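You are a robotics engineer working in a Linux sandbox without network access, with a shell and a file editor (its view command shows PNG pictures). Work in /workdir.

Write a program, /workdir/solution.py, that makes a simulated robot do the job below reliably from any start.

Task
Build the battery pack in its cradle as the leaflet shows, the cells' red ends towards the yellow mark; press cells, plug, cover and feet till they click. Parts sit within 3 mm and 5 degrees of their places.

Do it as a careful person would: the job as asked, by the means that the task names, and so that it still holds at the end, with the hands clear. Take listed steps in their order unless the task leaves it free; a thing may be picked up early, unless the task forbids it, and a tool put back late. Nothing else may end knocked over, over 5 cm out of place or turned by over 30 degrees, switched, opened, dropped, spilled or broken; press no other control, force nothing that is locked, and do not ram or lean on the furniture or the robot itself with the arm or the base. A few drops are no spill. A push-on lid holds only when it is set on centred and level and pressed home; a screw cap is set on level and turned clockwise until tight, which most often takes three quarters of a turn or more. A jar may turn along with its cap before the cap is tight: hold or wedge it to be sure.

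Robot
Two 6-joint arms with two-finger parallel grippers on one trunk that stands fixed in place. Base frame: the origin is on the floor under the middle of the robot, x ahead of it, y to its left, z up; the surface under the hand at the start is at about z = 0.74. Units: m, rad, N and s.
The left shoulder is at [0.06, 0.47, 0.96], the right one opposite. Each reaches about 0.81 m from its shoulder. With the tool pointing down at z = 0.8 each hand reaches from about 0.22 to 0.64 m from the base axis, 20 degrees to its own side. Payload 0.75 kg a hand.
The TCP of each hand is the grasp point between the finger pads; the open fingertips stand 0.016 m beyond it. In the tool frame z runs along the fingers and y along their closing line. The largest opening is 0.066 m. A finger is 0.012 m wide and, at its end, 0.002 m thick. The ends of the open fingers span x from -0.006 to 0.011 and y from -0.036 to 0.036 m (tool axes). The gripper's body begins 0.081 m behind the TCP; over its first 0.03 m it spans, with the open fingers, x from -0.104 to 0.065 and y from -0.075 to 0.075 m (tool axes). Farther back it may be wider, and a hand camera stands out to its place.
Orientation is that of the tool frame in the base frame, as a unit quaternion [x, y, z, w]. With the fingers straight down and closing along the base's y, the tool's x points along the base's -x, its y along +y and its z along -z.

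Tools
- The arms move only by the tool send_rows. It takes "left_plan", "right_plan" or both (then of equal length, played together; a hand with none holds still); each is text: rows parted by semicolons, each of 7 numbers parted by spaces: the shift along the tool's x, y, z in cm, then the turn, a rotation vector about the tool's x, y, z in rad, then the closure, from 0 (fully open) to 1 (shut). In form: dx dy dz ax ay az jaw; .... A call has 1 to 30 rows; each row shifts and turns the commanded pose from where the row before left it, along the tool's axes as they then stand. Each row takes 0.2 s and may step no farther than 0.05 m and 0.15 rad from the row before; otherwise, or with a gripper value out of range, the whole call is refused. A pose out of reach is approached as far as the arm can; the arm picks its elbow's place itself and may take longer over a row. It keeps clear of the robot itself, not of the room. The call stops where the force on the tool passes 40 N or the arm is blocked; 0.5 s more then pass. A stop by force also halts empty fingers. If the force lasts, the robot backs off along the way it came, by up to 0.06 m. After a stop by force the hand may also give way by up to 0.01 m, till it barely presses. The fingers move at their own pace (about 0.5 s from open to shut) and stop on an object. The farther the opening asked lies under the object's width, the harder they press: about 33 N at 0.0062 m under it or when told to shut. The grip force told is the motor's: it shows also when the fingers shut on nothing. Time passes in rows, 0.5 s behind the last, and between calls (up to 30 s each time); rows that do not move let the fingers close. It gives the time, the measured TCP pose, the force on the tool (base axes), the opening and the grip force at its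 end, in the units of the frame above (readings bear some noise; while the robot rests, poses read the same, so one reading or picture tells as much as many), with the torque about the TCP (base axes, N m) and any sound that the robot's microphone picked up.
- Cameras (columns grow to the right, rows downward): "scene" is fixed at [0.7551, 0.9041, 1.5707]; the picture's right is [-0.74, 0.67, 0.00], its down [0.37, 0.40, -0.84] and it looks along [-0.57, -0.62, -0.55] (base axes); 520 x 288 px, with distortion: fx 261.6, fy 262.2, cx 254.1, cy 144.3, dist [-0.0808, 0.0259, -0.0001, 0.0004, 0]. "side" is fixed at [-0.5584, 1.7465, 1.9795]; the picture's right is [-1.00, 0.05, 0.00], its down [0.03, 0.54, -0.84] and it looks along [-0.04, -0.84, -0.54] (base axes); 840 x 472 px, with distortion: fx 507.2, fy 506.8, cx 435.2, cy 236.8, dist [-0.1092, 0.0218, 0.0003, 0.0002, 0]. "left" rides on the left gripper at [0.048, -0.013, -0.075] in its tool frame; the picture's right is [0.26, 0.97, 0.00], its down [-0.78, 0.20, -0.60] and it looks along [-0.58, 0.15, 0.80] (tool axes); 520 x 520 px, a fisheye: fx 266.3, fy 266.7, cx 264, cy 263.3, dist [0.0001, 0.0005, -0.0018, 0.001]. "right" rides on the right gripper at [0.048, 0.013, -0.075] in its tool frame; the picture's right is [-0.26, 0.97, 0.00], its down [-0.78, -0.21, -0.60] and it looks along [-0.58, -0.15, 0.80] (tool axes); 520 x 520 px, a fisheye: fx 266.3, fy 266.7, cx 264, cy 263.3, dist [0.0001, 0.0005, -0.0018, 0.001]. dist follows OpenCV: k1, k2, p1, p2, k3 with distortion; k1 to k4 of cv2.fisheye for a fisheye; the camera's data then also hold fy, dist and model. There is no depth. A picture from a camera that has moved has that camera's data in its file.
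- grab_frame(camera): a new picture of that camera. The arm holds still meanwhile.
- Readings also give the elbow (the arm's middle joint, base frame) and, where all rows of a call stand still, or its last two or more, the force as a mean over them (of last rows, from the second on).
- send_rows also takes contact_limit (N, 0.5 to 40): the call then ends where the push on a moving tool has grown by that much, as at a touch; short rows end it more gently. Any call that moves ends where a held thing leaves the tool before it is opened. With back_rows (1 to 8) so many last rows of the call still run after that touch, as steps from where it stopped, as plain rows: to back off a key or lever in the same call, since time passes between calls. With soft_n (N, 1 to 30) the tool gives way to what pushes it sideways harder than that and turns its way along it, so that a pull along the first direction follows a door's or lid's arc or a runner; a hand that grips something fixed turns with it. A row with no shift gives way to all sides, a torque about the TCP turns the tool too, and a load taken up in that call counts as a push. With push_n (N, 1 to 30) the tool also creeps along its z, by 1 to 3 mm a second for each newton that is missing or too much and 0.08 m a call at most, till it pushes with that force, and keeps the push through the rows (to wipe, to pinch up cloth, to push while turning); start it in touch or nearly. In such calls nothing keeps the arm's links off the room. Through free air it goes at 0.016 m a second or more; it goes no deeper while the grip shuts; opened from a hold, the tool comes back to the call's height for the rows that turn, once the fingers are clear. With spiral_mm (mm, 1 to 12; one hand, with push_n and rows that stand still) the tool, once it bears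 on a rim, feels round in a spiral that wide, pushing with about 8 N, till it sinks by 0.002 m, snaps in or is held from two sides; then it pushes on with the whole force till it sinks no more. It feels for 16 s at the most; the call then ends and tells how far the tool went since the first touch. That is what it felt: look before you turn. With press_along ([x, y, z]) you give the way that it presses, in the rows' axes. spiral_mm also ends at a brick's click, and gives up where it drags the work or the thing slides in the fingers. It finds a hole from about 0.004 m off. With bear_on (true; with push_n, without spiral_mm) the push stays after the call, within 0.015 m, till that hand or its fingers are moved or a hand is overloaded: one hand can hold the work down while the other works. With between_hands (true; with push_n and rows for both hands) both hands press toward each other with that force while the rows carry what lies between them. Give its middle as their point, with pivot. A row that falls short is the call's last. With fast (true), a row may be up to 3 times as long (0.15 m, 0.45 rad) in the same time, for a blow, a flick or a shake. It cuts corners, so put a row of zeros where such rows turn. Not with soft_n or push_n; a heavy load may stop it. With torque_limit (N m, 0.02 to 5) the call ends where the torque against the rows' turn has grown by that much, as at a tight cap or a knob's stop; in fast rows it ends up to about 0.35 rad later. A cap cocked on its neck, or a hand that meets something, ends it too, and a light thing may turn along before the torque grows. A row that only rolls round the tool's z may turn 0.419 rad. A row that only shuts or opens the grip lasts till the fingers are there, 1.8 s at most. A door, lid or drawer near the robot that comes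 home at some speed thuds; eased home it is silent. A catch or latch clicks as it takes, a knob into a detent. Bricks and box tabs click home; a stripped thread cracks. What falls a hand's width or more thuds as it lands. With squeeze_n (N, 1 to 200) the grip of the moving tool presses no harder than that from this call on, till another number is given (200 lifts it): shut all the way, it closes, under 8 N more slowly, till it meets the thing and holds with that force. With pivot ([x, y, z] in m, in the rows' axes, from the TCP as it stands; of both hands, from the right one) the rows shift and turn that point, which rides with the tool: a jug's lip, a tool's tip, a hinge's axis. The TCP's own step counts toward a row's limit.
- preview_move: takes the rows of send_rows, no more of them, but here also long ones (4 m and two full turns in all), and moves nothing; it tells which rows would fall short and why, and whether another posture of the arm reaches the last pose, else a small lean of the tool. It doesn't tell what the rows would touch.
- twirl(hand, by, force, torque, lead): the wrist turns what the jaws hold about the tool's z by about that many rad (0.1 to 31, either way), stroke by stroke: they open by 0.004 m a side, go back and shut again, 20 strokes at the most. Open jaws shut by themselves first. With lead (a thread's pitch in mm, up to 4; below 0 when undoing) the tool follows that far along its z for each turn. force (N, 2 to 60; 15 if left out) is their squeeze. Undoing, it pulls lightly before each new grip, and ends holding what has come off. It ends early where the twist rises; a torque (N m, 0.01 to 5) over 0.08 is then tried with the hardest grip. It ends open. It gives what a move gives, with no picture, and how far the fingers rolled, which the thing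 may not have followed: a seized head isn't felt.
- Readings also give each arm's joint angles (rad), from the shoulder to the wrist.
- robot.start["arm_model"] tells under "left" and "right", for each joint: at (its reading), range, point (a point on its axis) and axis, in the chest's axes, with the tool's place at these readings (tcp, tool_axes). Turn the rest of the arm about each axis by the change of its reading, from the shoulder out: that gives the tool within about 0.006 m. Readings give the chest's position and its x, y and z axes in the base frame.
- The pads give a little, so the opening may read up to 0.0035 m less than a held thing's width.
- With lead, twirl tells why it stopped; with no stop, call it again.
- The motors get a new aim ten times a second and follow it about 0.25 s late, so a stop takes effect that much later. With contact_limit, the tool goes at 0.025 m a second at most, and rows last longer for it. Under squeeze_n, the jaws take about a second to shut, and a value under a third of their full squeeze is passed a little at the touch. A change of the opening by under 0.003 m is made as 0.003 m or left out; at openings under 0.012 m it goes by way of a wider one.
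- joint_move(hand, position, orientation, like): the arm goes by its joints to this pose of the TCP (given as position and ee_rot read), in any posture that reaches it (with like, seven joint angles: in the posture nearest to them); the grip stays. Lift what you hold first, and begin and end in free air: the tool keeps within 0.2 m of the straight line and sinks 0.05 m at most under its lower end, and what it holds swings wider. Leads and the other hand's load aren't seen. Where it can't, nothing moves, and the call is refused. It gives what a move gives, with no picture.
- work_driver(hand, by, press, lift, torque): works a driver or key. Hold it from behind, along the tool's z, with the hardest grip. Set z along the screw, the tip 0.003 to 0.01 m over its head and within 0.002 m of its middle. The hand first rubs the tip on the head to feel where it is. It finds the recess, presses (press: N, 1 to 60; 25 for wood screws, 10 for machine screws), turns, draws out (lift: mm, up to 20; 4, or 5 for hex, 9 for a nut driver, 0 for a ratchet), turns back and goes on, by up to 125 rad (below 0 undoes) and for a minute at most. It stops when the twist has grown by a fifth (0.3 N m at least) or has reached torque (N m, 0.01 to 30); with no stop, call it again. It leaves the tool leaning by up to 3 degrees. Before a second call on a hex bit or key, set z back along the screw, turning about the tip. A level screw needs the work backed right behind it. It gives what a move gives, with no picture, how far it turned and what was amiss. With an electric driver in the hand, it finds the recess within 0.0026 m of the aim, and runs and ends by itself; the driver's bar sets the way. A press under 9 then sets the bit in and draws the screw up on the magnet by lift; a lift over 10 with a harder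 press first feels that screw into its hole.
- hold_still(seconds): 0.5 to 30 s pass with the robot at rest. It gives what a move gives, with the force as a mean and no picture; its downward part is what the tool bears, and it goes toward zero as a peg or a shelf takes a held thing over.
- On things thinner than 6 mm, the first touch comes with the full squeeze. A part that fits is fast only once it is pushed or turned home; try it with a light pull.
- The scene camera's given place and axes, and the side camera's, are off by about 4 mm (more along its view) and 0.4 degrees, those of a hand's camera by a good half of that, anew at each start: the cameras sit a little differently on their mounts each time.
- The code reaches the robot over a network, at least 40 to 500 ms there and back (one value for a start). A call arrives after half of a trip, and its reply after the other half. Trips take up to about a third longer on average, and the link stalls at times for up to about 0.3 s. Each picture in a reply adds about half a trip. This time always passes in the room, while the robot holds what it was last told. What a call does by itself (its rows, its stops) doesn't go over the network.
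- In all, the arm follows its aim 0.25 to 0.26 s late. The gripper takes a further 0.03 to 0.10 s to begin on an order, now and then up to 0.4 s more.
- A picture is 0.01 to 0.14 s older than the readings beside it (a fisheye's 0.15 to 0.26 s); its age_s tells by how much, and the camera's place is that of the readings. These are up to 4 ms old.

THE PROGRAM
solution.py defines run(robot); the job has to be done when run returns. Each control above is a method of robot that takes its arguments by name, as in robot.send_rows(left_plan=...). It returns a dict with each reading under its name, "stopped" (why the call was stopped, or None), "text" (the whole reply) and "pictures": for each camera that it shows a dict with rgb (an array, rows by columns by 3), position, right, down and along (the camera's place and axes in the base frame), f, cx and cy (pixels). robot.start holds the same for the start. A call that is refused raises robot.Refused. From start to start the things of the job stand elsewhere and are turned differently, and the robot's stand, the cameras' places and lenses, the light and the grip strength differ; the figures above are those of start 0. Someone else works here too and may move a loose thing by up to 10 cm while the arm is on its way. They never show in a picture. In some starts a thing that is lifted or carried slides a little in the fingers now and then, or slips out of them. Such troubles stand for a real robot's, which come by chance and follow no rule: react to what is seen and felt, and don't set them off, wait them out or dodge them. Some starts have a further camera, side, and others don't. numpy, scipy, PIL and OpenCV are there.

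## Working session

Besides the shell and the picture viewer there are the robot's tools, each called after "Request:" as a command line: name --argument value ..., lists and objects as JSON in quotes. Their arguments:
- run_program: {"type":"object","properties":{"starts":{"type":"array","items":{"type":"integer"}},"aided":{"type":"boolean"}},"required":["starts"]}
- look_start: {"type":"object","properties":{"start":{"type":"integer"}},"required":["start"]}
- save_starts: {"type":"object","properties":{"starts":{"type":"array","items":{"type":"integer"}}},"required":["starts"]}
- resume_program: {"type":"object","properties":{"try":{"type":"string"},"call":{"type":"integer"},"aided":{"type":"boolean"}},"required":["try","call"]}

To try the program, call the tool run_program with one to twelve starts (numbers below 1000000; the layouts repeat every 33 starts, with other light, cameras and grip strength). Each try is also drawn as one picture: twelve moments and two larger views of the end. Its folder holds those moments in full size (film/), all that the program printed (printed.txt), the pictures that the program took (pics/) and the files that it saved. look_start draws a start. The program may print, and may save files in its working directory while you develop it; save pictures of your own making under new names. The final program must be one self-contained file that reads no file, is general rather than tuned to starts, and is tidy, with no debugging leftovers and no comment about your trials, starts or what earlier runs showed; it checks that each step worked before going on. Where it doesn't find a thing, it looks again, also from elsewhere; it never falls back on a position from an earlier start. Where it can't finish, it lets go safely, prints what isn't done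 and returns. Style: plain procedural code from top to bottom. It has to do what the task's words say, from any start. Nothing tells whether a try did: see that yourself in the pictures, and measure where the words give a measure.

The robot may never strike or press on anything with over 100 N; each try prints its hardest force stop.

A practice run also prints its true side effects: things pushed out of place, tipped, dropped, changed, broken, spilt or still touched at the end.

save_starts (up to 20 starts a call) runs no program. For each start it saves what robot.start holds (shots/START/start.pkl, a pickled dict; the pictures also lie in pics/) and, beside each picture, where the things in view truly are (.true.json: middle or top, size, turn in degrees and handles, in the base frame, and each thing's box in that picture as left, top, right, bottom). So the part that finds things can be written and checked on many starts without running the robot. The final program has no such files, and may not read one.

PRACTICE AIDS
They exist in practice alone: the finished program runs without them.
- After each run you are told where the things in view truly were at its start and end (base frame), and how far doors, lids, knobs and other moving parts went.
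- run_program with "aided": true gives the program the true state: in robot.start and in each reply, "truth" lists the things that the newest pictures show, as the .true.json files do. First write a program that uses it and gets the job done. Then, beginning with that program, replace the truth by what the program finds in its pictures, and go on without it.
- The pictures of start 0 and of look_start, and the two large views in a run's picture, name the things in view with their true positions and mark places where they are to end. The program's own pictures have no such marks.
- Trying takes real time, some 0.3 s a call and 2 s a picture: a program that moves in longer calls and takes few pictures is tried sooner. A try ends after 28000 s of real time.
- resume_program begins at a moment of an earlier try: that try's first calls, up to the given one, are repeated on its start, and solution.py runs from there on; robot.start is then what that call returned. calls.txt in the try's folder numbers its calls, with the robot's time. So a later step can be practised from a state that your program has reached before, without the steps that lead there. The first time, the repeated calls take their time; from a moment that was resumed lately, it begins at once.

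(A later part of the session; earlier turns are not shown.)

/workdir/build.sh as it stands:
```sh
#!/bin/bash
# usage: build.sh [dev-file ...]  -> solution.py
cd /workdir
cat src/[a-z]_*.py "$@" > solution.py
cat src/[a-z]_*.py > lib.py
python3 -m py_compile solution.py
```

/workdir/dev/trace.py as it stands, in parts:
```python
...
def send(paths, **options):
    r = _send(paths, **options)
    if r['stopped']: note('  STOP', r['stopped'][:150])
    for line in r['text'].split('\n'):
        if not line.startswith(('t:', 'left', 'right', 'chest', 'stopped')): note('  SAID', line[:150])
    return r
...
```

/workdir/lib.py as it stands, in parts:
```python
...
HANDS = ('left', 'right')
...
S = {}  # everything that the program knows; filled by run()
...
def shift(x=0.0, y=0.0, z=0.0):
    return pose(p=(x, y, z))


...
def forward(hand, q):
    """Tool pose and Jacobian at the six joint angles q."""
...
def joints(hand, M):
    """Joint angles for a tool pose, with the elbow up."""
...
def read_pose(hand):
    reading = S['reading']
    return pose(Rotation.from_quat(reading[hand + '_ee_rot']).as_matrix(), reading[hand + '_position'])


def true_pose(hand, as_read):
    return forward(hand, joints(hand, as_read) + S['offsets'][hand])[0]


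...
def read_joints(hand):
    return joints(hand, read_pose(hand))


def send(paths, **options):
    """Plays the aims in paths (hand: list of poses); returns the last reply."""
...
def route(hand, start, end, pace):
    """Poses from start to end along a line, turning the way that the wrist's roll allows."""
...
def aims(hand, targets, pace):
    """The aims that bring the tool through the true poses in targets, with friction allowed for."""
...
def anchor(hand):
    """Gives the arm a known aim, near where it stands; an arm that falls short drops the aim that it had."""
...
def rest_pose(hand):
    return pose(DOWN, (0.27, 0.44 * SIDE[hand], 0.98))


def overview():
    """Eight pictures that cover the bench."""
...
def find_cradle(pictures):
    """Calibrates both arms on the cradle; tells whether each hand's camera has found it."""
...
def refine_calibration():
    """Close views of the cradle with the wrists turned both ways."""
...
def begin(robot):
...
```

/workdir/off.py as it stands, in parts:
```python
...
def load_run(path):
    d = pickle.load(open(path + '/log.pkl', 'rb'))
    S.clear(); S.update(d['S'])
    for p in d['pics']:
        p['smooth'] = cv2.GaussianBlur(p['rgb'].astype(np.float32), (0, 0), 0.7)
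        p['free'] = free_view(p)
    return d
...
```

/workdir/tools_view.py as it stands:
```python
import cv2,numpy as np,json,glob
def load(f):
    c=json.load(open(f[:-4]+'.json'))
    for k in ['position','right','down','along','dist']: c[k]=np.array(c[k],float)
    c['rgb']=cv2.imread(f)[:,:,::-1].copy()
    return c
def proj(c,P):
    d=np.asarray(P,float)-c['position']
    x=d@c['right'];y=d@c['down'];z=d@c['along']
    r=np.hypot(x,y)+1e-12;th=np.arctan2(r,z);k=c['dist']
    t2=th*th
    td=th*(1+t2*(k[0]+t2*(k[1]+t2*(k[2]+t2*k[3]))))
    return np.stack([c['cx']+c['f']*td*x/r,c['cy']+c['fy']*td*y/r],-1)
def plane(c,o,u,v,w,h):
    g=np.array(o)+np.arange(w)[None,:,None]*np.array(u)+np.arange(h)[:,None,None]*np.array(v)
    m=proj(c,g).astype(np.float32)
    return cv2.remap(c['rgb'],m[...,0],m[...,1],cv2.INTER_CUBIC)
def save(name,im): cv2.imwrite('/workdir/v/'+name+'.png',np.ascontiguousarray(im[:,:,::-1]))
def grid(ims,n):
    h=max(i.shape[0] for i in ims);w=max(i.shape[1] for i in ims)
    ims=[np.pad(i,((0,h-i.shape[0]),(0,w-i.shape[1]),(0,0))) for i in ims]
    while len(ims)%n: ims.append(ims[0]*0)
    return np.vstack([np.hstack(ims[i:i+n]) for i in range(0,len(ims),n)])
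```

View /workdir/v/a.png

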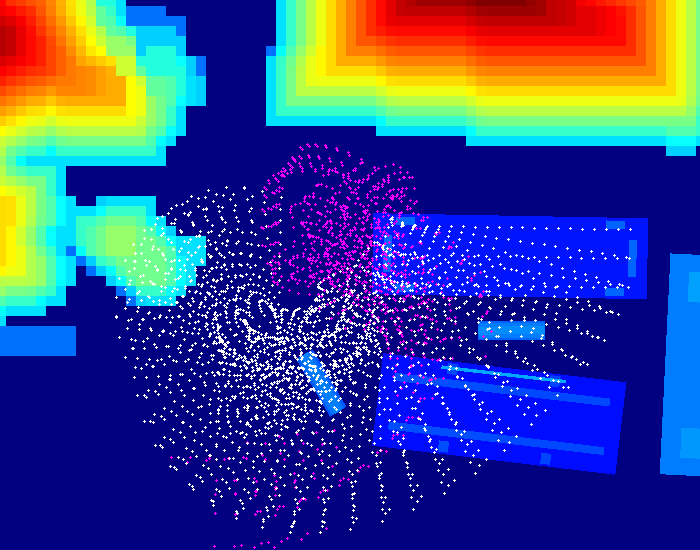

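```bash
cd /workdir; cat > t1.py <<'E'
from off import *
st=pickle.load(open('shots/0/start.pkl','rb'))
for h in HANDS: print(h,[j['range'] for j in st['arm_model'][h]['joints']] if 'joints' in st['arm_model'][h] else st['arm_model'][h])
for s in (0,1,2,4,5,6,7,8,9):
    d=load_run(f'runs/017_start{s}'); P=d['pics']
    an=[int(l.split('|')[1].split(']')[0])+1 for l in open(f'runs/017_start{s}/notes.txt') if 'ANCHOR' in l]
    n=8+(len([p for p in P if not p['things']])-12)
    for k in range(n,n+4):
        p=P[k]; h=p['hand']; prev=[q for q in P[:k] if q['hand']==h][-1]
        a=true_pose(h,prev['tool']) if (k-n)%2 or h=='left' else rest_pose(h)
        Q=np.array([joints(h,M)-S['offsets'][h] for M in route(h,a,true_pose(h,p['tool']),0.035)])
        print(s,k,h,'ANCHOR' if k in an else '      ',Q.min(0).round(2),Q.max(0).round(2),np.abs(np.diff(Q,axis=0)).max().round(2))
E
./py t1.py
```

```text
left {'at': [1.09188, 0.59219, 0.0, 0.63321, 0.00035, 1.93121, 1.09031], 'range': [[-3.05433, 3.05433], [-1.81514, 1.22173], [0.0, 0.0], [0.03491, 3.10669], [-3.05433, 3.05433], [-1.8326, 2.19911], [-3.05433, 3.05433]], 'point': [[0.06, 0.47, -0.0481], [0.06, 0.47, 0.0], [0.06, 0.47, 0.0], [0.1599, 0.2776, 0.2157], [0.2467, 0.1105, 0.2834], [0.29, 0.027, 0.3173], [0.2893, 0.0284, 0.2126]], 'axis': [[0.0, 0.0, -1.0], [0.8875, 0.4609, 0.0], [0.0, 0.0, 0.0], [0.8875, 0.4609, 0.0], [-0.4336, 0.835, -0.3387], [0.8875, 0.4608, -0.0003], [0.0071, -0.013, 0.9999]], 'slides': [False, False, False, False, False, False, False], 'tcp': [0.2887, 0.0296, 0.1176], 'tool_axes': [[-1.0, 0.0008, 0.0063], [0.0008, 0.9999, 0.013], [-0.0063, 0.013, -0.9999]]}
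right {'at': [0.42673, 0.1419, 0.0, 1.55561, 0.0, 1.45613, 0.42464], 'range': [[-3.05433, 3.05433], [-1.81514, 1.22173], [0.0, 0.0], [0.03491, 3.10669], [-3.05433, 3.05433], [-1.8326, 2.19911], [-3.05433, 3.05433]], 'point': [[0.06, -0.47, -0.048], [0.06, -0.47, 0.0], [0.06, -0.47, 0.0], [0.1523, -0.428, 0.2886], [0.3329, -0.3459, 0.2633], [0.4232, -0.3049, 0.2507], [0.422, -0.3054, 0.1459]], 'axis': [[0.0, 0.0, 1.0], [-0.4139, 0.9103, 0.0], [0.0, 0.0, 0.0], [-0.4139, 0.9103, 0.0], [0.903, 0.4106, -0.1263], [-0.4139, 0.9103, -0.0001], [-0.011, -0.0051, -0.9999]], 'slides': [False, False, False, False, False, False, False], 'tcp': [0.4211, -0.3059, 0.0509], 'tool_axes': [[-0.9999, -0.0013, 0.0102], [-0.0014, 1.0, -0.005], [-0.0102, -0.0051, -0.9999]]}
0 9 left ANCHOR [-0.98  0.83  0.6  -0.07  0.86 -0.61] [-0.9   1.    1.03  0.01  1.22  1.1 ] 0.11
0 10 left ANCHOR [-0.95  0.85  0.55 -0.12  0.91 -2.02] [-0.85  1.06  0.99  0.15  1.49  0.96] 0.13
0 11 right        [ 0.21 -0.4   1.76 -0.25  0.6  -1.31] [ 0.67  0.41  2.25 -0.03  1.32  0.13] 0.16
0 12 right        [ 0.63  0.42  1.25 -0.26  0.64 -1.13] [0.73 0.66 1.74 0.03 1.28 1.8 ] 0.16
1 8 left        [-0.75  0.49  0.9   0.02  0.62 -0.12] [-0.48  0.67  1.64  0.18  1.52  1.26] 0.13
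1 9 left        [-0.81  0.5   1.05 -0.02  0.67 -1.84] [-0.71  0.77  1.61  0.27  1.35  1.09] 0.16
1 10 right        [ 0.23 -0.4   1.31 -0.15  0.77 -1.22] [0.84 0.66 2.26 0.05 1.28 0.08] 0.14
1 11 right ANCHOR [ 0.8   0.67  0.55 -0.15  0.81 -1.06] [0.9  1.04 1.28 0.11 1.58 1.88] 0.14
2 8 left        [-0.72  0.48  0.91  0.    0.64 -0.12] [-0.48  0.66  1.64  0.14  1.52  1.31] 0.13
2 9 left        [-0.78  0.49  1.05 -0.07  0.69 -1.8 ] [-0.68  0.76  1.61  0.22  1.37  1.13] 0.16
2 10 right ANCHOR [ 0.25 -0.4   1.27 -0.19  0.78 -1.19] [0.84 0.69 2.26 0.   1.27 0.13] 0.14
2 11 right ANCHOR [ 0.82  0.71  0.55 -0.19  0.83 -1.03] [0.9  1.05 1.24 0.04 1.55 1.93] 0.14
4 8 left        [-0.74  0.46  0.9   0.02  0.6  -0.12] [-0.48  0.67  1.67  0.17  1.52  1.22] 0.13
4 9 left        [-0.81  0.48  1.08 -0.03  0.65 -1.89] [-0.71  0.75  1.64  0.26  1.33  1.05] 0.16
4 10 right ANCHOR [ 0.24 -0.4   1.27 -0.18  0.8  -1.11] [0.83 0.7  2.26 0.01 1.29 0.2 ] 0.14
4 11 right ANCHOR [ 0.81  0.71  0.55 -0.18  0.85 -0.95] [0.89 1.05 1.24 0.06 1.57 2.01] 0.14
5 9 left ANCHOR [-0.98  0.84  0.58 -0.11  0.92 -0.61] [-0.87  1.01  0.99 -0.03  1.26  1.16] 0.12
5 10 left ANCHOR [-0.92  0.86  0.56 -0.16  0.97 -1.96] [-0.83  1.05  0.95  0.11  1.54  1.02] 0.13
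5 11 right        [ 0.23 -0.41  1.81 -0.27  0.55 -1.37] [ 0.68  0.38  2.27 -0.05  1.27  0.07] 0.17
5 12 right        [ 0.63  0.39  1.29 -0.28  0.59 -1.18] [0.74 0.64 1.78 0.03 1.23 1.72] 0.16
6 8 left        [-0.8   0.58  0.89  0.02  0.72 -0.13] [-0.49  0.68  1.45  0.15  1.53  1.2 ] 0.12
6 9 left        [-0.86  0.6   0.74 -0.03  0.77 -1.92] [-0.76  0.94  1.42  0.24  1.51  1.03] 0.15
6 10 right        [ 0.27 -0.4   1.52 -0.27  0.62 -1.26] [ 0.83  0.56  2.26 -0.07  1.24  0.08] 0.15
6 11 right        [ 0.79  0.57  0.85 -0.28  0.67 -1.09] [ 0.89  0.89  1.49 -0.    1.39  1.85] 0.15
7 8 left        [-0.85  0.67  0.9   0.02  0.87 -0.12] [-0.49  0.74  1.19  0.16  1.52  1.17] 0.11
7 9 left ANCHOR [-0.91  0.75  0.56 -0.02  0.92 -1.95] [-0.81  1.04  1.15  0.24  1.6   1.02] 0.13
7 10 right        [ 0.24 -0.4   1.69 -0.22  0.58 -1.29] [ 0.73  0.46  2.26 -0.    1.26  0.13] 0.16
7 11 right ANCHOR [ 0.7   0.47  1.14 -0.23  0.62 -1.11] [0.8  0.73 1.67 0.05 1.28 1.82] 0.16
8 8 left        [-0.74  0.48  0.9   0.02  0.61 -0.12] [-0.48  0.67  1.65  0.16  1.53  1.23] 0.13
8 9 left        [-0.8   0.49  1.08 -0.04  0.66 -1.88] [-0.7   0.75  1.62  0.25  1.33  1.05] 0.16
8 10 right ANCHOR [ 0.23 -0.4   1.26 -0.15  0.8  -1.2 ] [0.85 0.69 2.26 0.04 1.28 0.09] 0.14
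8 11 right ANCHOR [ 0.8   0.71  0.55 -0.14  0.85 -1.05] [0.89 1.04 1.23 0.1  1.58 1.9 ] 0.14
9 8 left        [-0.74  0.27  0.94  0.01  0.46 -0.12] [-0.48  0.65  1.98  0.17  1.5   1.27] 0.15
9 9 left        [-0.81  0.28  1.53 -0.07  0.5  -1.83] [-0.69  0.49  1.96  0.26  1.11  1.07] 0.17
9 10 right        [ 0.27 -0.4   1.24 -0.23  0.77 -1.04] [ 0.97  0.72  2.25 -0.03  1.27  0.18] 0.14
9 11 right ANCHOR [ 0.95  0.74  0.54 -0.23  0.82 -0.88] [1.03 1.06 1.2  0.   1.54 2.09] 0.14
```

```bash
cd /workdir; cat > dev/miss.py <<'E'


np.set_printoptions(linewidth=200, suppress=True, precision=0)
def move(hand, *targets, pace=0.035, free=True):
    path = aims(hand, targets, pace)
    r = send({hand: path})
    goal, lead = S['goal'][hand]; q = read_joints(hand)
    Q = np.array([joints(hand, M) for M in path])
    print(hand[0], len(path), 'miss', (goal - q) * 1000, 'mm', (forward(hand, goal)[0] - read_pose(hand))[:3, 3] * 1000, 'lead', lead, 'aim-q', (Q[-1] - q) * 1000, f'q1max {Q[:, 1].max():.2f} q2min {Q[:, 2].min():.2f}', r['stopped'])
    if np.abs(goal - q).max() > 0.015:
        send({hand: [S['aim'][hand]] * 5}); print('    later', (goal - read_joints(hand)) * 1000)
    return True
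def run(robot):
    begin(robot)
    find_cradle(overview())
    refine_calibration()
    for hand in HANDS:
        move(hand, rest_pose(hand)); anchor(hand); move(hand, shift(z=0.03) @ rest_pose(hand), rest_pose(hand))
E
./build.sh dev/miss.py
```

```text
(no output)
```

Request:
run_program --starts '[0,8]'

```text
start 0: the program ran to its end; ended at 85 s after 40 calls; force stops 0; side effects: none; picture: runs/018_start0/film.png
truly, at the start (base frame, m): battery shell middle [0.398, 0.11, 0.747], turned 3.0 degrees; protection board middle [0.388, -0.068, 0.753], turned -88.0 degrees; battery cell middle [0.566, -0.193, 0.749], turned 171.0 degrees; battery cell middle [0.542, -0.063, 0.754], turned -2.0 degrees; battery cell middle [0.565, -0.127, 0.749], turned -102.0 degrees; battery cell middle [0.43, -0.151, 0.752], turned -153.0 degrees; battery cell middle [0.303, -0.258, 0.749], turned -77.0 degrees; battery cell middle [0.411, -0.024, 0.749], turned -66.0 degrees; plug block middle [0.549, -0.521, 0.748], turned -95.0 degrees; battery cover middle [0.41, -0.347, 0.75], turned -86.0 degrees; rubber foot middle [0.436, -0.083, 0.746], turned -33.0 degrees; rubber foot middle [0.541, -0.271, 0.746], turned -122.0 degrees; cell holder middle [0.349, -0.07, 0.745], turned -88.0 degrees; leaflet middle [0.734, -0.189, 0.873], turned -87.0 degrees; dusty fan middle [0.447, -0.57, 0.746], turned -78.0 degrees; laptop drive middle [0.492, 0.275, 0.795], turned -125.0 degrees
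truly, at the end (base frame, m): battery shell middle [0.398, 0.11, 0.747], turned 3.0 degrees; protection board middle [0.388, -0.068, 0.753], turned -88.0 degrees; battery cell middle [0.566, -0.193, 0.749], turned 171.0 degrees; battery cell middle [0.542, -0.063, 0.754], turned -2.0 degrees; battery cell middle [0.565, -0.127, 0.749], turned -102.0 degrees; battery cell middle [0.43, -0.151, 0.752], turned -153.0 degrees; battery cell middle [0.303, -0.258, 0.749], turned -77.0 degrees; battery cell middle [0.411, -0.024, 0.749], turned -66.0 degrees; plug block middle [0.549, -0.521, 0.748], turned -95.0 degrees; battery cover middle [0.41, -0.347, 0.75], turned -86.0 degrees; rubber foot middle [0.436, -0.083, 0.746], turned -33.0 degrees; green network lead middle [0.466, 0.415, 0.743]; dusty fan middle [0.447, -0.57, 0.746], turned -78.0 degrees; laptop drive middle [0.492, 0.275, 0.795], turned -125.0 degrees; drive holder middle [0.492, 0.275, 0.753], turned -125.0 degrees; green plug middle [0.542, 0.461, 0.746], turned -90.0 degrees
r 13 miss [  3.  10. -11.   0.  15.   4.] mm [-0.  1.  1.] lead [-1. -1.  1. -1.  1. -1.] aim-q [  0. -21.  -3.  -2.  13.   1.] q1max 0.61 q2min 0.95 None
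    later [  3.  10. -12.   0.  15.   5.]
l 13 miss [  1. -16. -12.   1.  -0.   1.] mm [ 3. -2. 15.] lead [-1.  1. -1.  1. -1. -1.] aim-q [ -2.  -8. -14.   4.  -8.  -2.] q1max 0.86 q2min 0.82 None
    later [  1. -18.  -9.   1.   2.   3.]
r 3 miss [  4.  -7. -13.   3.   8.   1.] mm [2. 2. 5.] lead [-1.  1. -1. -1.  1.  1.] aim-q [  1.   1. -15.   0.   6.   4.] q1max -0.44 q2min 2.27 None
l 22 miss [  1. -16. -17.  -4.  11.   5.] mm [ 2. -3. 16.] lead [ 1. -1.  1. -1. -1.  1.] aim-q [  3. -47.  -9.  -7.   4.   8.] q1max 1.02 q2min 0.55 None
    later [  0. -15. -18.  -4.  11.   5.]
l 34 miss [ -2. -17. -16.   6.  10.  -3.] mm [ 2. -3. 16.] lead [-1. -1.  1.  1. -1. -1.] aim-q [ -5. -48.  -8.   9.   3.  -6.] q1max 1.06 q2min 0.55 None
    later [ -2. -16. -17.   6.  10.  -2.]
l 16 miss [ 4.  9.  3. -1. -1.  9.] mm [-0.  1. -3.] lead [ 1. -1.  1.  1.  1.  1.] aim-q [  7. -22.  10.   1.  -3.  12.] q1max 0.72 q2min 1.13 None
r 20 miss [ -3. -15.  -8.  13.   6. -11.] mm [ 3.  2. 10.] lead [-1.  1. -1.  1. -1. -1.] aim-q [ -5.  -7. -10.  15.  -2. -14.] q1max 0.40 q2min 1.77 None
    later [ -3. -16.  -5.  13.   4. -12.]
r 32 miss [ -1. -11.  -9.   1.   7.   1.] mm [2. 1. 8.] lead [ 1. -1.  1. -1. -1.  1.] aim-q [  2. -42.  -2.  -2.  -0.   4.] q1max 0.66 q2min 1.25 None
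l 3 miss [ 2. -6. -4. -4. -0.  4.] mm [ 1. -0.  2.] lead [ 0.  1. -1.  1.  0.  1.] aim-q [ 2.  2. -5. -1. -4.  7.] q1max -0.44 q2min 2.27 None
l 5 miss [-3.  4. -9.  2.  2. -2.] mm [ 2. -1.  2.] lead [ 1.  1.  1. -1. -1.  1.] aim-q [-0. 12. -1. -1. -5.  1.] q1max -0.44 q2min 2.19 None
r 12 miss [ 7. 13. -3.  2.  5.  3.] mm [-0.  2. -2.] lead [-1. -1.  1. -1.  1. -1.] aim-q [  4. -18.   5.  -1.   2.  -0.] q1max 0.42 q2min 1.59 None
r 5 miss [ 3. -7. -2.  0. -3.  1.] mm [1. 1. 2.] lead [ 1.  1.  1.  1. -1.  1.] aim-q [  5.   1.   6.   3. -10.   4.] q1max -0.44 q2min 2.18 None

start 8: the program ran to its end; ended at 69 s after 35 calls; force stops 0; side effects: none; picture: runs/018_start8/film.png
truly, at the start (base frame, m): battery shell middle [0.466, 0.287, 0.747], turned 161.0 degrees; protection board middle [0.383, 0.06, 0.753], turned -93.0 degrees; battery cell middle [0.428, 0.018, 0.749], turned 110.0 degrees; battery cell middle [0.327, -0.195, 0.749], turned -167.0 degrees; battery cell middle [0.444, 0.102, 0.754], turned 168.0 degrees; battery cell middle [0.51, -0.031, 0.755], turned -91.0 degrees; battery cell middle [0.516, 0.131, 0.755], turned 108.0 degrees; battery cell middle [0.56, 0.048, 0.749], turned -129.0 degrees; plug block middle [0.569, -0.029, 0.748], turned 33.0 degrees; battery cover middle [0.434, -0.12, 0.75], turned -3.0 degrees; rubber foot middle [0.538, -0.275, 0.746], turned 140.0 degrees; rubber foot middle [0.55, -0.192, 0.746], turned 32.0 degrees; cell holder middle [0.344, 0.062, 0.745], turned -93.0 degrees; laptop drive middle [0.492, 0.425, 0.795], turned -125.0 degrees; drive holder middle [0.492, 0.425, 0.753], turned -125.0 degrees; green plug middle [0.542, 0.519, 0.746], turned -90.0 degrees
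truly, at the end (base frame, m): battery shell middle [0.466, 0.287, 0.747], turned 161.0 degrees; protection board middle [0.383, 0.06, 0.753], turned -93.0 degrees; battery cell middle [0.428, 0.018, 0.749], turned 110.0 degrees; battery cell middle [0.327, -0.195, 0.749], turned -167.0 degrees; battery cell middle [0.444, 0.102, 0.754], turned 168.0 degrees; battery cell middle [0.51, -0.031, 0.755], turned -91.0 degrees; battery cell middle [0.516, 0.131, 0.755], turned 108.0 degrees; battery cell middle [0.56, 0.048, 0.749], turned -129.0 degrees; plug block middle [0.569, -0.029, 0.748], turned 33.0 degrees; battery cover middle [0.434, -0.12, 0.75], turned -3.0 degrees; laptop drive middle [0.492, 0.425, 0.795], turned -125.0 degrees; dusty fan middle [0.447, -0.42, 0.746], turned -78.0 degrees; thumb nut middle [0.49, -0.548, 0.781], turned -90.0 degrees; drive holder middle [0.492, 0.425, 0.753], turned -125.0 degrees; green network lead middle [0.466, 0.565, 0.743]; clamp bar middle [0.49, -0.578, 0.777], turned -90.0 degrees
r 13 miss [ 2.  9. -5. -2.  7.  6.] mm [ 0.  0. -1.] lead [-1. -1.  1.  1.  1. -1.] aim-q [ -1. -22.   2.   0.   5.   3.] q1max 0.62 q2min 0.93 None
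l 19 miss [ -1. -11.  -5.   2.   3.  -1.] mm [ 2. -2.  7.] lead [-1. -1.  1. -1. -1.  1.] aim-q [ -4. -42.   2.  -0.  -4.   2.] q1max 0.66 q2min 0.85 None
l 32 miss [  3. -15.  -9.  -4.   6.   3.] mm [ 3. -1. 11.] lead [-1. -1.  1.  1. -1. -1.] aim-q [  0. -46.  -1.  -2.  -2.  -0.] q1max 0.76 q2min 1.06 None
l 13 miss [ 3. 15. -6. -1.  5.  7.] mm [ 1.  0. -1.] lead [ 1. -1.  1.  1.  1.  1.] aim-q [  5. -16.   2.   2.   2.  10.] q1max 0.50 q2min 1.46 None
    later [ 2. 15. -7. -0.  4.  6.]
r 21 miss [ -4. -18.  -5.   6.  -3.  -9.] mm [ 4.  2. 13.] lead [-0.  1. -1.  1.  1. -1.] aim-q [ -5. -10.  -7.   9.  -5. -12.] q1max 0.67 q2min 1.28 None
    later [ -4. -21.  -0.   7.  -5. -10.]
r 32 miss [ -2. -25.  -2.   3.   3.  -2.] mm [ 2.  1. 16.] lead [ 1. -1.  1. -1. -1.  1.] aim-q [  1. -56.   5.   0.  -4.   1.] q1max 1.04 q2min 0.55 None
    later [ -2. -25.  -2.   3.   3.  -2.]
l 3 miss [  5.  -1. -12.  -1.   2.   2.] mm [3. 0. 4.] lead [-1.  1. -1. -1.  1.  1.] aim-q [  2.   7. -14.  -3.  -0.   5.] q1max -0.45 q2min 2.29 None
l 5 miss [  0.  -0. -10.   0.   3.   1.] mm [ 2. -0.  3.] lead [ 1.  1.  1. -0. -1. -0.] aim-q [ 3.  8. -2. -0. -4.  0.] q1max -0.45 q2min 2.20 None
r 15 miss [-9. 13. -5.  2.  5. -7.] mm [ 1. -2. -1.] lead [-1. -1.  1. -1.  1. -1.] aim-q [-12. -18.   3.  -1.   3. -10.] q1max 0.74 q2min 1.04 None
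r 5 miss [-3. -4. -5.  1.  2. -2.] mm [ 1. -0.  2.] lead [-1.  1.  1.  1. -1. -1.] aim-q [-5.  4.  2.  4. -6. -5.] q1max -0.44 q2min 2.18 None
```

```bash
cd /workdir; sed -i "s/'chest', 'stopped'))/'chest', 'stopped', 'stops so'))/" dev/trace.py; f(){ grep -v "stops so\|settle" $1 | sed -n "/$2/,\$p" | head -$3 | cut -c1-150; }; echo START2; f runs/017_start2/notes.txt "PLAN foot" 62; echo START8;  f runs/017_start8/notes.txt "PUT board" 70
```

```text
START2
[746|96] PLAN foot right seat1 cost 0.5 lean 11 11 from [ 577.  -240.9  740.2] to [493.9 -21.1 769.4]
[757|97]  track True [-0.8 -0.2  0.1  0.  -0.  -1. ] 57 0.95
[760|98]  track True [ 0.1  0.1 -0.7  0.   0.   0. ] 51 0.85
[771|99]  grip True [ 0.1 -0.3  0.4 -0.  -0.3 -0.1] [(30, 0.83), (0, 0.0), (31, 0.86), (1, 0.03)] w 12.3
[771|99] TAKE True [-5.3  0.3  6.4  3.5  0.3  5.9]
[782|100]  grip True [-0.  -0.1 -0.  -0.4 -0.   0.1] [(2, 0.05), (34, 0.92), (19, 0.59), (34, 0.92)] w 12.3
[782|100]  station [-0.2  0.5  0.4  0.  -0.   0. ] [(71, 0.93), (0, 0.0)]
[784|101]  grip True [ 0.  -0.   0.3  0.4 -0.2 -0.1] [(0, 0.0), (34, 0.92), (16, 0.48), (34, 0.92)] w 12.7
[784|101]  station [-0.2  0.   0.6 -0.  -0.   0.1] [(62, 0.95), (0, 0.0)]
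[796|101]   push 3 [-2.1  0.9  2.3] 8.1
[797|101]   push 8 [-2.8  1.6  2. ] 14.7
[799|101]   push 14 [-3.1  1.6  1.9] 20.6
[801|101]   push 20 [-3.3  1.3  1.7] 26.0
[803|101]   push 26 [-3.2  0.9  1.3] 33.0
[803|101] LOWER in
[811|102]  station [-0.2  0.5  0.6 -0.  -0.  -0.1] [(144, 0.92), (10, 0.91)]
[811|102]  offset [-8.4  5.  10.1 -1.3  1.6  0. ] 60 1.00
[811|102] PUT foot False
[811|102] PLAN foot right seat1 cost 21.9 lean 12 11 from [ 361.5 -284.3  739.4] to [493.9 -21.1 769.4]
[817|102] ANCHOR right [ 375.8 -275.7  832. ]
[842|110] SURVEY 1116111
[851|110] TAKE False 
[851|110] PLAN foot right seat1 cost 0.5 lean 18 18 from [ 361.7 -284.3  739. ] to [493.9 -21.1 769.4]
[858|111]  track True [ 1.7  0.6 -0.6 -0.   0.   1.4] 48 0.80
[860|112]  track True [ 0.2  0.2 -0.5 -0.   0.  -0. ] 38 0.63
[872|113]  grip True [ 0.4 -0.9  0.4 -0.2  0.1 -0.7] [(43, 0.93), (9, 0.2), (43, 0.91), (9, 0.2)] w 21.9
[872|113] TAKE True [-0.4 -3.5  5.9 -0.5  5.2  4.6]
[878|114]  grip True [ 0.2  0.1  0.5 -0.9  0.   0.4] [(27, 0.6), (31, 0.69), (28, 0.64), (31, 0.69)] w 21.9
[878|114]  station [-0.1  0.4  0.5 -0.  -0.  -0. ] [(105, 0.99), (7, 0.78)]
[882|115]  grip True [ 0.1 -0.   0.2 -0.3  0.   0.1] [(27, 0.6), (31, 0.67), (26, 0.59), (31, 0.67)] w 21.9
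[882|115]  station [-0.4  0.6  0.1  0.   0.1 -0. ] [(96, 1.0), (8, 1.0)]
[894|115]   push 3 [-2.6  4.6 13.7] 20.4
[896|115]   push 8 [-2.7  5.2 13.5] 27.1
[896|115] LOWER jammed
[899|116]  grip True [ 0.1  0.   0.1 -0.1  0.   0.4] [(16, 0.35), (31, 0.69), (28, 0.62), (31, 0.69)] w 21.9
[899|116]  station [-0.2  0.3  0.5 -0.   0.  -0. ] [(103, 0.98), (6, 0.67)]
[907|117]  grip True [ 0.  -0.1  0.3  0.   0.  -0.5] [(27, 0.6), (41, 0.89), (16, 0.31), (44, 0.94)] w 22.8
[907|117]  station [-0.2  0.4  0.7 -0.  -0.  -0. ] [(105, 1.0), (5, 0.62)]
[918|117]   push 3 [ 0.6 -0.1  1.8] 9.8
[920|117]   push 8 [0.5 0.  1.6] 17.1
[922|117]   push 14 [0.4 0.  1.6] 23.1
[924|117]   push 20 [0.3 0.3 1.3] 32.8
[926|117]   STOP stopped in row 4 (right hand): the force on the tool passed its limit at 40 N (the readings are from after the stop); the commanded p
[926|117]   push 26 [0.5 0.1 2.5] 1.2
[926|117] LOWER in
[933|118]  station [-0.2  0.7  0.5 -0.  -0.  -0.1] [(116, 0.92), (7, 0.7)]
[933|118]  offset [-0.8 -1.   6.4  0.2  0.1 -0.5] 60 1.00
[945|118] ANCHOR right [498.4 -27.1 837.3]
[957|118]   push 4 [ 0.1  1.1 16. ] 9.6
[959|118]   push 10 [ 0.7  1.1 14.9] 16.6
[961|118]   push 16 [ 0.9  1.  14.7] 23.5
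[963|118]   push 22 [ 1.2  0.8 14.5] 26.7
[965|118]   STOP stopped in row 4 (right hand): the force on the tool passed its limit at 40 N (the readings are from after the stop); the commanded p
[965|118]   SAID heard: snap
[965|118]   push 28 [ 0.8  0.1 15.6] 1.0
[968|118] TIPS True
[968|118] PUT foot True
[991|126] SURVEY 1116111
[1017|134] SURVEY 1116111
[1043|142] SURVEY 1116111
[1069|150] SURVEY 1116111
[1094|158] SURVEY 1116111
START8
[710|97] PUT board True
[722|97] ANCHOR right [547.6 -57.7 837.6]
[735|98] ANCHOR right [530.4 -40.7 801.5]
[736|99] INSPECT True [array([ 1., -0.,  0.])]
[736|99] PLAN plug right spot cost 15.0 lean 25 25 from [569.6 -30.2 749.6] to [ 435.  -255.   748.5]
[744|99] ANCHOR right [561.2 -33.8 795.9]
[770|107] SURVEY 1116112
[780|107] TAKE False 
[797|108] ANCHOR right [531.6 -40.4 806.4]
[798|109] INSPECT True [array([1., 0., 0.])]
[798|109] PLAN plug right spot cost 18.3 lean 25 25 from [569.6 -30.2 749.7] to [ 375.  -270.   748.4]
[806|109] ANCHOR right [563.1 -34.5 800. ]
[832|117] SURVEY 1116112
[843|117] TAKE False 
[860|118] ANCHOR right [533.9 -40.2 806.5]
[861|119] INSPECT True [array([1., 0., 0.])]
[861|119] PLAN plug left spot cost 18.6 lean 36 36 from [569.7 -30.1 750. ] to [360.  270.  748.3]
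[884|120]  track True [ 0.8  0.1 -0.5 -0.  -0.1  0. ] 77 0.99
[887|121]  track True [-0.3 -0.   0.1  0.1 -0.  -0.1] 92 0.94
[895|122]  grip True [-0.1  0.9 -0.1 -0.3 -0.2  0.2] [(52, 0.98), (53, 1.0)] w 19.0
[895|122] TAKE True [ 0.6  4.   0.1 -3.4 -3.8  0.1]
[905|123]  grip True [-0.3 -0.2 -0.1 -0.1 -0.5  0.1] [(47, 0.89), (47, 0.89)] w 19.0
[916|124]  track True [ 1.3 -1.2 -0.9  0.3  0.2 -0.2] 95 0.97
[927|126] INSPECT True [array([ 1., -0., -0.])]
[927|126] PLAN plug left spot cost 7.3 lean 30 41 from [361.6 269.6 749.9] to [ 285.  -195.   752.1]
[938|127]  track True [ 0.1 -0.   0.9 -0.3 -0.1 -0.3] 96 0.98
[940|128]  track True [-0.5  0.4  0.1  0.3  0.2 -0.2] 92 0.94
[949|129]  grip False [0. 0. 0. 0. 0. 0.] [(25, 0.41), (25, 0.41)] w 39.1
[982|137] SURVEY 1116112
[992|137] TAKE False 
[1002|139] INSPECT True [array([ 1., -0., -0.])]
[1002|139] PLAN plug left spot cost 8.1 lean 36 35 from [366.4 271.1 749.9] to [ 285.  -210.   752.1]
[1007|140]  track True [ 0.1  0.5  0.4 -0.1  0.1  0.1] 97 0.99
[1010|141]  track True [-0.2 -0.2  0.   0.1 -0.1  0. ] 97 0.99
[1020|142]  grip True [-0.1 -0.1 -0.2 -0.2  0.3 -0.1] [(35, 0.59), (35, 0.59)] w 39.1
[1020|142] TAKE True [-0.1  0.1 -8.2 -4.2  0.1 -0.4]
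[1030|143]  grip False [0. 0. 0. 0. 0. 0.] [(9, 0.15), (12, 0.2)] w 39.1
[1041|144]  track False [-2.8  7.   0.1 -0.2 -0.  -2.3] 34 0.35
[1058|146] INSPECT True [array([0., 0., 1.])]
[1058|146] PLAN plug right seat0 cost 0.1 lean 5 6 from [ 276.3 -197.8  751.1] to [492.1 -62.6 759.9]
[1068|147]  track True [ 0.   0.2 -0.  -0.   0.1 -0.2] 98 1.00
[1071|148]  track True [ 0.3 -0.1 -0.2 -0.1  0.1 -0. ] 98 1.00
[1079|149]  grip True [-0.4  0.3 -0.6  0.1  0.9 -0.1] [(60, 1.0), (62, 1.0)] w 39.1
[1079|149] TAKE True [ 4.4 -0.3 -5.2 -4.1 -0.4 -3. ]
[1086|150]  grip True [ 0.3 -0.1 -1.7 -0.1  1.   0. ] [(62, 0.97), (62, 0.97)] w 39.0
[1086|150]  station [ 0.3 -0.1  0.2 -0.  -0.   0.1] [(107, 0.93), (118, 1.0)]
[1088|151]  grip True [-0.1  0.1 -0.1 -0.2 -0.1  0.1] [(64, 1.0), (63, 0.98)] w 39.0
[1088|151]  station [-0.7  0.1  0.4 -0.  -0.1  0.1] [(99, 0.89), (96, 0.9)]
[1096|151]   push 3 [0.  0.1 2.8] 5.0
[1098|151]   SAID heard: snap
[1098|151]   push 8 [-0.5  0.2  1.5] 11.0
[1098|151] LOWER clicked
[1104|152]  station [-0.4  0.2  0.4 -0.  -0.  -0. ] [(167, 0.94), (159, 0.99)]
[1104|152]  offset [ 0.1 -0.1  1.1 -0.2  0.2 -0.4] 86 0.88
[1104|152] PUT plug True
[1104|152] PLAN cover right seat0 cost 1.8 lean 30 29 from [ 424.3 -147.1  738.9] to [493.   56.9 754.4]
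[1110|153]  track True [-1.2 -1.6  2.8 -0.4 -0.6 -0.5] 182 0.99
[1112|154]  track True [-0.1  0.   0.1 -0.2 -0.1  0. ] 181 0.98
[1122|155]  grip True [ 0.7 -0.5  0.4 -0.   0.1 -0.2] [(139, 1.0), (140, 1.0)] w 57.4
[1122|155] TAKE True [10.2  0.5  7.2 18.4  0.5  4. ]
[1133|155] ANCHOR right [490.6  28.2 788.2]
[1163|163] SURVEY 1106112
[1171|163] PUT cover False
[1187|171] SURVEY 1106112
```

```bash
cd /workdir && wc -l src/*.py dev/*.py && cat build.sh && cat src/a_base.py
```

```text
  295 src/a_base.py
  273 src/b_see.py
  133 src/c_shapes.py
  172 src/d_calib.py
  235 src/e_find.py
  252 src/f_plan.py
  318 src/g_act.py
   64 src/z_run.py
   41 dev/close.py
   33 dev/common.py
   25 dev/joint.py
   18 dev/miss.py
   27 dev/press.py
   27 dev/probe.py
   20 dev/survey.py
  115 dev/trace.py
 2048 total
#!/bin/bash
# usage: build.sh [dev-file ...]  -> solution.py
cd /workdir
cat src/[a-z]_*.py "$@" > solution.py
cat src/[a-z]_*.py > lib.py
python3 -m py_compile solution.py
"""Builds the battery pack: shell, six cells, board, plug, cover and two feet, in the leaflet's order.

The arms calibrate themselves on the cradle. Every part is then found in the hand cameras, measured
again in the fingers, brought over its seat, pressed home and checked in a last picture.
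Poses are 4 x 4 matrices; lengths are in metres unless a name or comment says otherwise.
"""
import cv2
import numpy as np
from scipy.spatial.transform import Rotation

HANDS = ('left', 'right')
SIDE = {'left': 1, 'right': -1}
OTHER = {'left': 'right', 'right': 'left'}
MM = 0.001
DEG = np.pi / 180
TABLE = 0.74
WIDEST = 0.066

S = {}  # everything that the program knows; filled by run()


# ---------------------------------------------------------------- poses

def rx(a):
    return np.array([[1, 0, 0], [0, np.cos(a), -np.sin(a)], [0, np.sin(a), np.cos(a)]])


def ry(a):
    return np.array([[np.cos(a), 0, np.sin(a)], [0, 1, 0], [-np.sin(a), 0, np.cos(a)]])


def rz(a):
    return np.array([[np.cos(a), -np.sin(a), 0], [np.sin(a), np.cos(a), 0], [0, 0, 1]])


def rot(vector):
    return cv2.Rodrigues(np.array(vector, float))[0]


def rotvec(R):
    return Rotation.from_matrix(R).as_rotvec()


def pose(R=np.eye(3), p=(0, 0, 0)):
    M = np.eye(4)
    M[:3, :3], M[:3, 3] = R, p
    return M


def shift(x=0.0, y=0.0, z=0.0):
    return pose(p=(x, y, z))


def inv(M):
    return pose(M[:3, :3].T, -M[:3, :3].T @ M[:3, 3])


def apply(M, points):
    return np.asarray(points, float) @ M[:3, :3].T + M[:3, 3]


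def twist(x):
    return pose(rot(x[3:]), x[:3])


def untwist(M):
    return np.r_[M[:3, 3], rotvec(M[:3, :3])]


def yaw_of(M):
    return np.arctan2(M[1, 0], M[0, 0])


def wrap(a):
    return (a + np.pi) % (2 * np.pi) - np.pi


def unit(v):
    return v / (np.linalg.norm(v, axis=-1, keepdims=True) + 1e-12)


def orthonormal(R):
    u, _, v = np.linalg.svd(R)
    return u @ v


def lying(x, y, z, yaw):
    return pose(rz(yaw), (x, y, z))


# ---------------------------------------------------------------- the arms

DOWN = np.diag([-1.0, 1.0, -1.0])
FLANGE = ry(-np.pi / 2) @ DOWN
UPPER_ARM, ELBOW_BEND, FOREARM, HAND_LENGTH = 0.30585, 0.19595, 0.3, 0.1998
REACH = 0.596  # shoulder to wrist, with the elbow still a little bent
# Friction holds a joint while its aim leads it by something between these two angles.
BAND = np.array([[-2.6, -31, -1.5, -2.5, -7.5, -3], [2.6, 8, 7.5, 2.5, -2.5, 3]]) * 1e-3
STIFFNESS = np.array([80.0, 210.0, 260.0, 60.0, 80.0, 30.0])  # N m per rad


def shoulder(hand):
    return np.array([0.06, 0.47 * SIDE[hand], 0.96])


def forward(hand, q):
    """Tool pose and Jacobian at the six joint angles q."""
    base = shoulder(hand)
    A = rz(q[0])
    elbow = base + (A @ ry(q[1] + ELBOW_BEND))[:, 2] * UPPER_ARM
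    B = A @ ry(q[1] + q[2] - np.pi / 2)
    wrist = elbow + B[:, 0] * FOREARM
    C = B @ rx(q[3])
    D = C @ ry(q[4])
    R = D @ rx(q[5]) @ FLANGE
    p = wrist + R[:, 2] * HAND_LENGTH
    axes = np.array([A[:, 2], A[:, 1], A[:, 1], B[:, 0], C[:, 1], D[:, 0]])
    arms = p - np.array([base, base, elbow, wrist, wrist, wrist])
    return pose(R, p), np.hstack([np.cross(axes, arms), axes]).T


def wrist_of(hand, M):
    return M[:3, 3] - M[:3, 2] * HAND_LENGTH - shoulder(hand)


def joints(hand, M):
    """Joint angles for a tool pose, with the elbow up."""
    w = wrist_of(hand, M)
    bend = np.arccos(np.clip((w @ w - UPPER_ARM ** 2 - FOREARM ** 2) / (2 * UPPER_ARM * FOREARM), -1, 1))
    lean = np.arctan2(np.hypot(w[0], w[1]), w[2])
    lean -= np.arctan2(FOREARM * np.sin(bend), UPPER_ARM + FOREARM * np.cos(bend))
    q = [np.arctan2(w[1], w[0]), lean - ELBOW_BEND, bend + ELBOW_BEND]
    W = (rz(q[0]) @ ry(q[1] + q[2] - np.pi / 2)).T @ M[:3, :3] @ FLANGE.T
    return np.array(q + [np.arctan2(W[1, 0], -W[2, 0]), np.arccos(np.clip(W[0, 0], -1, 1)),
                         np.arctan2(W[0, 1], W[0, 2])])


def read_pose(hand):
    reading = S['reading']
    return pose(Rotation.from_quat(reading[hand + '_ee_rot']).as_matrix(), reading[hand + '_position'])


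def true_pose(hand, as_read):
    return forward(hand, joints(hand, as_read) + S['offsets'][hand])[0]


def tool(hand):
    """Where the tool truly is."""
    return true_pose(hand, read_pose(hand))


def opening(hand):
    return S['reading'][hand + '_gripper_width']


def in_reach(hand, M, reach=REACH):
    if not 0.22 < np.linalg.norm(wrist_of(hand, M)) < reach:
        return False
    q = joints(hand, M)
    return abs(q[3]) < 1.3 and 0.3 < q[4] < 2.1 and abs(q[5]) < 2.88 and q[2] < 2.9


def pulled_in(hand, M, reach=REACH):
    """The pose, drawn towards the shoulder as far as is needed to reach it."""
    w = wrist_of(hand, M)
    keep = min(1.0, np.sqrt(max(reach ** 2 - w[2] ** 2, 0.01)) / np.hypot(w[0], w[1]))
    return shift(*(w[:2] * (keep - 1))) @ M


def read_joints(hand):
    return joints(hand, read_pose(hand))


def send(paths, **options):
    """Plays the aims in paths (hand: list of poses); returns the last reply."""
    steps = {}
    for hand, path in paths.items():
        steps[hand] = []
        for aim in path:
            step = untwist(inv(S['aim'][hand]) @ aim)
            count = int(max(np.linalg.norm(step[:3]) / 0.049, np.linalg.norm(step[3:]) / 0.147)) + 1
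            parts = [twist(step * i / count) for i in range(count + 1)]
            steps[hand] += [untwist(inv(a) @ b) for a, b in zip(parts, parts[1:])]
            S['aim'][hand] = aim
    count = max(len(rows) for rows in steps.values())
    heard = ''
    for first in range(0, count, 30):
        plans = {}
        for hand, rows in steps.items():
            rows = (rows + [np.zeros(6)] * (count - len(rows)))[first:first + 30]
            plans[hand + '_plan'] = '; '.join(
                ' '.join('%.5f' % v for v in [*row[:3] * 100, *row[3:], 1 - S['jaw'][hand] / WIDEST]) for row in rows)
        reply = S['robot'].send_rows(**plans, **options)
        S['reading'].update(reply)
        S['clicks'] += sum(line.count('snap') + line.count('click') for line in reply['text'].split('\n') if line.startswith('heard'))
        if reply['stopped']:
            S['aim'].update({hand: read_pose(hand) for hand in paths})
            break
    return reply


def route(hand, start, end, pace):
    """Poses from start to end along a line, turning the way that the wrist's roll allows."""
    turn = joints(hand, end) - joints(hand, start)
    spin = Rotation.from_matrix(end[:3, :3] @ start[:3, :3].T).as_quat()
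    spin = turn[0] - turn[5] + wrap(2 * np.arctan2(spin[2], spin[3]) - turn[0] + turn[5])
    tilt = rotvec(start[:3, :3].T @ rz(-spin) @ end[:3, :3])
    line = end[:3, 3] - start[:3, 3]
    count = int(max(np.linalg.norm(line) / pace, (abs(spin) + np.linalg.norm(tilt)) / 0.13)) + 1
    reach = np.clip(max(np.linalg.norm(wrist_of(hand, M)) + 1e-6 for M in (start, end)), REACH, 0.603)
    return [pulled_in(hand, pose(rz(spin * t) @ start[:3, :3] @ rot(tilt * t), start[:3, 3] + line * t), reach)
            for t in np.arange(1, count + 1) / count]


def aim_for(hand, q, lead):
    """The aim under which the joints come to rest at q; lead is 1 for a rising joint, -1 for a falling one."""
    low, high = S['band'][hand]
    q = q + (low + high) / 2 + lead * (high - low) / 2
    q[2] = max(q[2], ELBOW_BEND + 0.1)
    return forward(hand, q)[0]


def aims(hand, targets, pace):
    """The aims that bring the tool through the true poses in targets, with friction allowed for."""
    now, here = read_joints(hand), tool(hand)
    low, high = S['band'][hand]
    lead = np.clip((2 * (joints(hand, S['aim'][hand]) - now) - low - high) / (high - low), -1, 1)
    path = []
    for target in targets:
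        for M in route(hand, here, target, pace):
            goal = joints(hand, M) - S['offsets'][hand]
            before, lead = lead, np.clip(lead + (goal - now) / 0.0015, -1, 1)
            if abs(lead[1] - before[1]) > 0.7:
                path.append(aim_for(hand, now, lead))
            path.append(aim_for(hand, goal, lead))
            now, here = goal, M
    S['goal'][hand] = now, lead
    return path + path[-1:]


def learn_friction(hand):
    """Shifts the friction band by part of what the last move in free air has missed."""
    goal, lead = S['goal'][hand]
    miss = np.clip(goal - read_joints(hand), -0.015, 0.015)
    band = S['band'][hand] + 0.45 * miss
    band[:, 1] += 0.35 * miss[1] * lead[1] * np.array([-1, 1])
    S['band'][hand] = np.clip(band, BAND - 0.03, BAND + 0.03)
    S['band'][hand][0, 1] = min(S['band'][hand][0, 1], S['band'][hand][1, 1] - 0.01)


def move(hand, *targets, pace=0.035, free=True):
    """Moves the tool through the poses; tells whether it got there. Free means that it should touch nothing."""
    if send({hand: aims(hand, targets, pace)})['stopped']:
        return False
    if free and np.linalg.norm((forward(hand, S['goal'][hand][0])[0] - read_pose(hand))[:3, 3]) > 0.014:
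        anchor(hand)
        return False
    if free:
        learn_friction(hand)
    return True


def move_both(targets):
    return send({hand: aims(hand, targets[hand], 0.035) for hand in HANDS})


def push(hand, force, rows=4, sink=0.0):
    """Bears on what lies under the tool with a force (base axes), rising over some rows."""
    q = read_joints(hand)
    J = forward(hand, q + S['offsets'][hand])[1]
    way = np.linalg.solve(J, np.r_[unit(np.array(force, float)), 0, 0, 0])
    load = J[:3].T @ force / STIFFNESS + way * sink
    path = [aim_for(hand, q + load * i / rows, np.tanh(way * 2)) for i in range(1, rows + 1)]
    return send({hand: path + path[-1:]})


def relax(hand):
    """Takes the load off the joints without moving them."""
    return send({hand: [aim_for(hand, read_joints(hand), np.zeros(6))]})


def set_jaw(hand, width, **options):
    S['jaw'][hand] = float(np.clip(width, 0, WIDEST))
    return send({hand: [S['aim'][hand]] * 2}, **options)


def anchor(hand):
    """Gives the arm a known aim, near where it stands; an arm that falls short drops the aim that it had."""
    M = shift(z=0.005) @ read_pose(hand)
    try:
        S['reading'].update(S['robot'].joint_move(hand=hand, position=M[:3, 3].tolist(),
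                                                  orientation=Rotation.from_matrix(M[:3, :3]).as_quat().tolist()))
        S['aim'][hand] = M
    except S['robot'].Refused:
        pass
```

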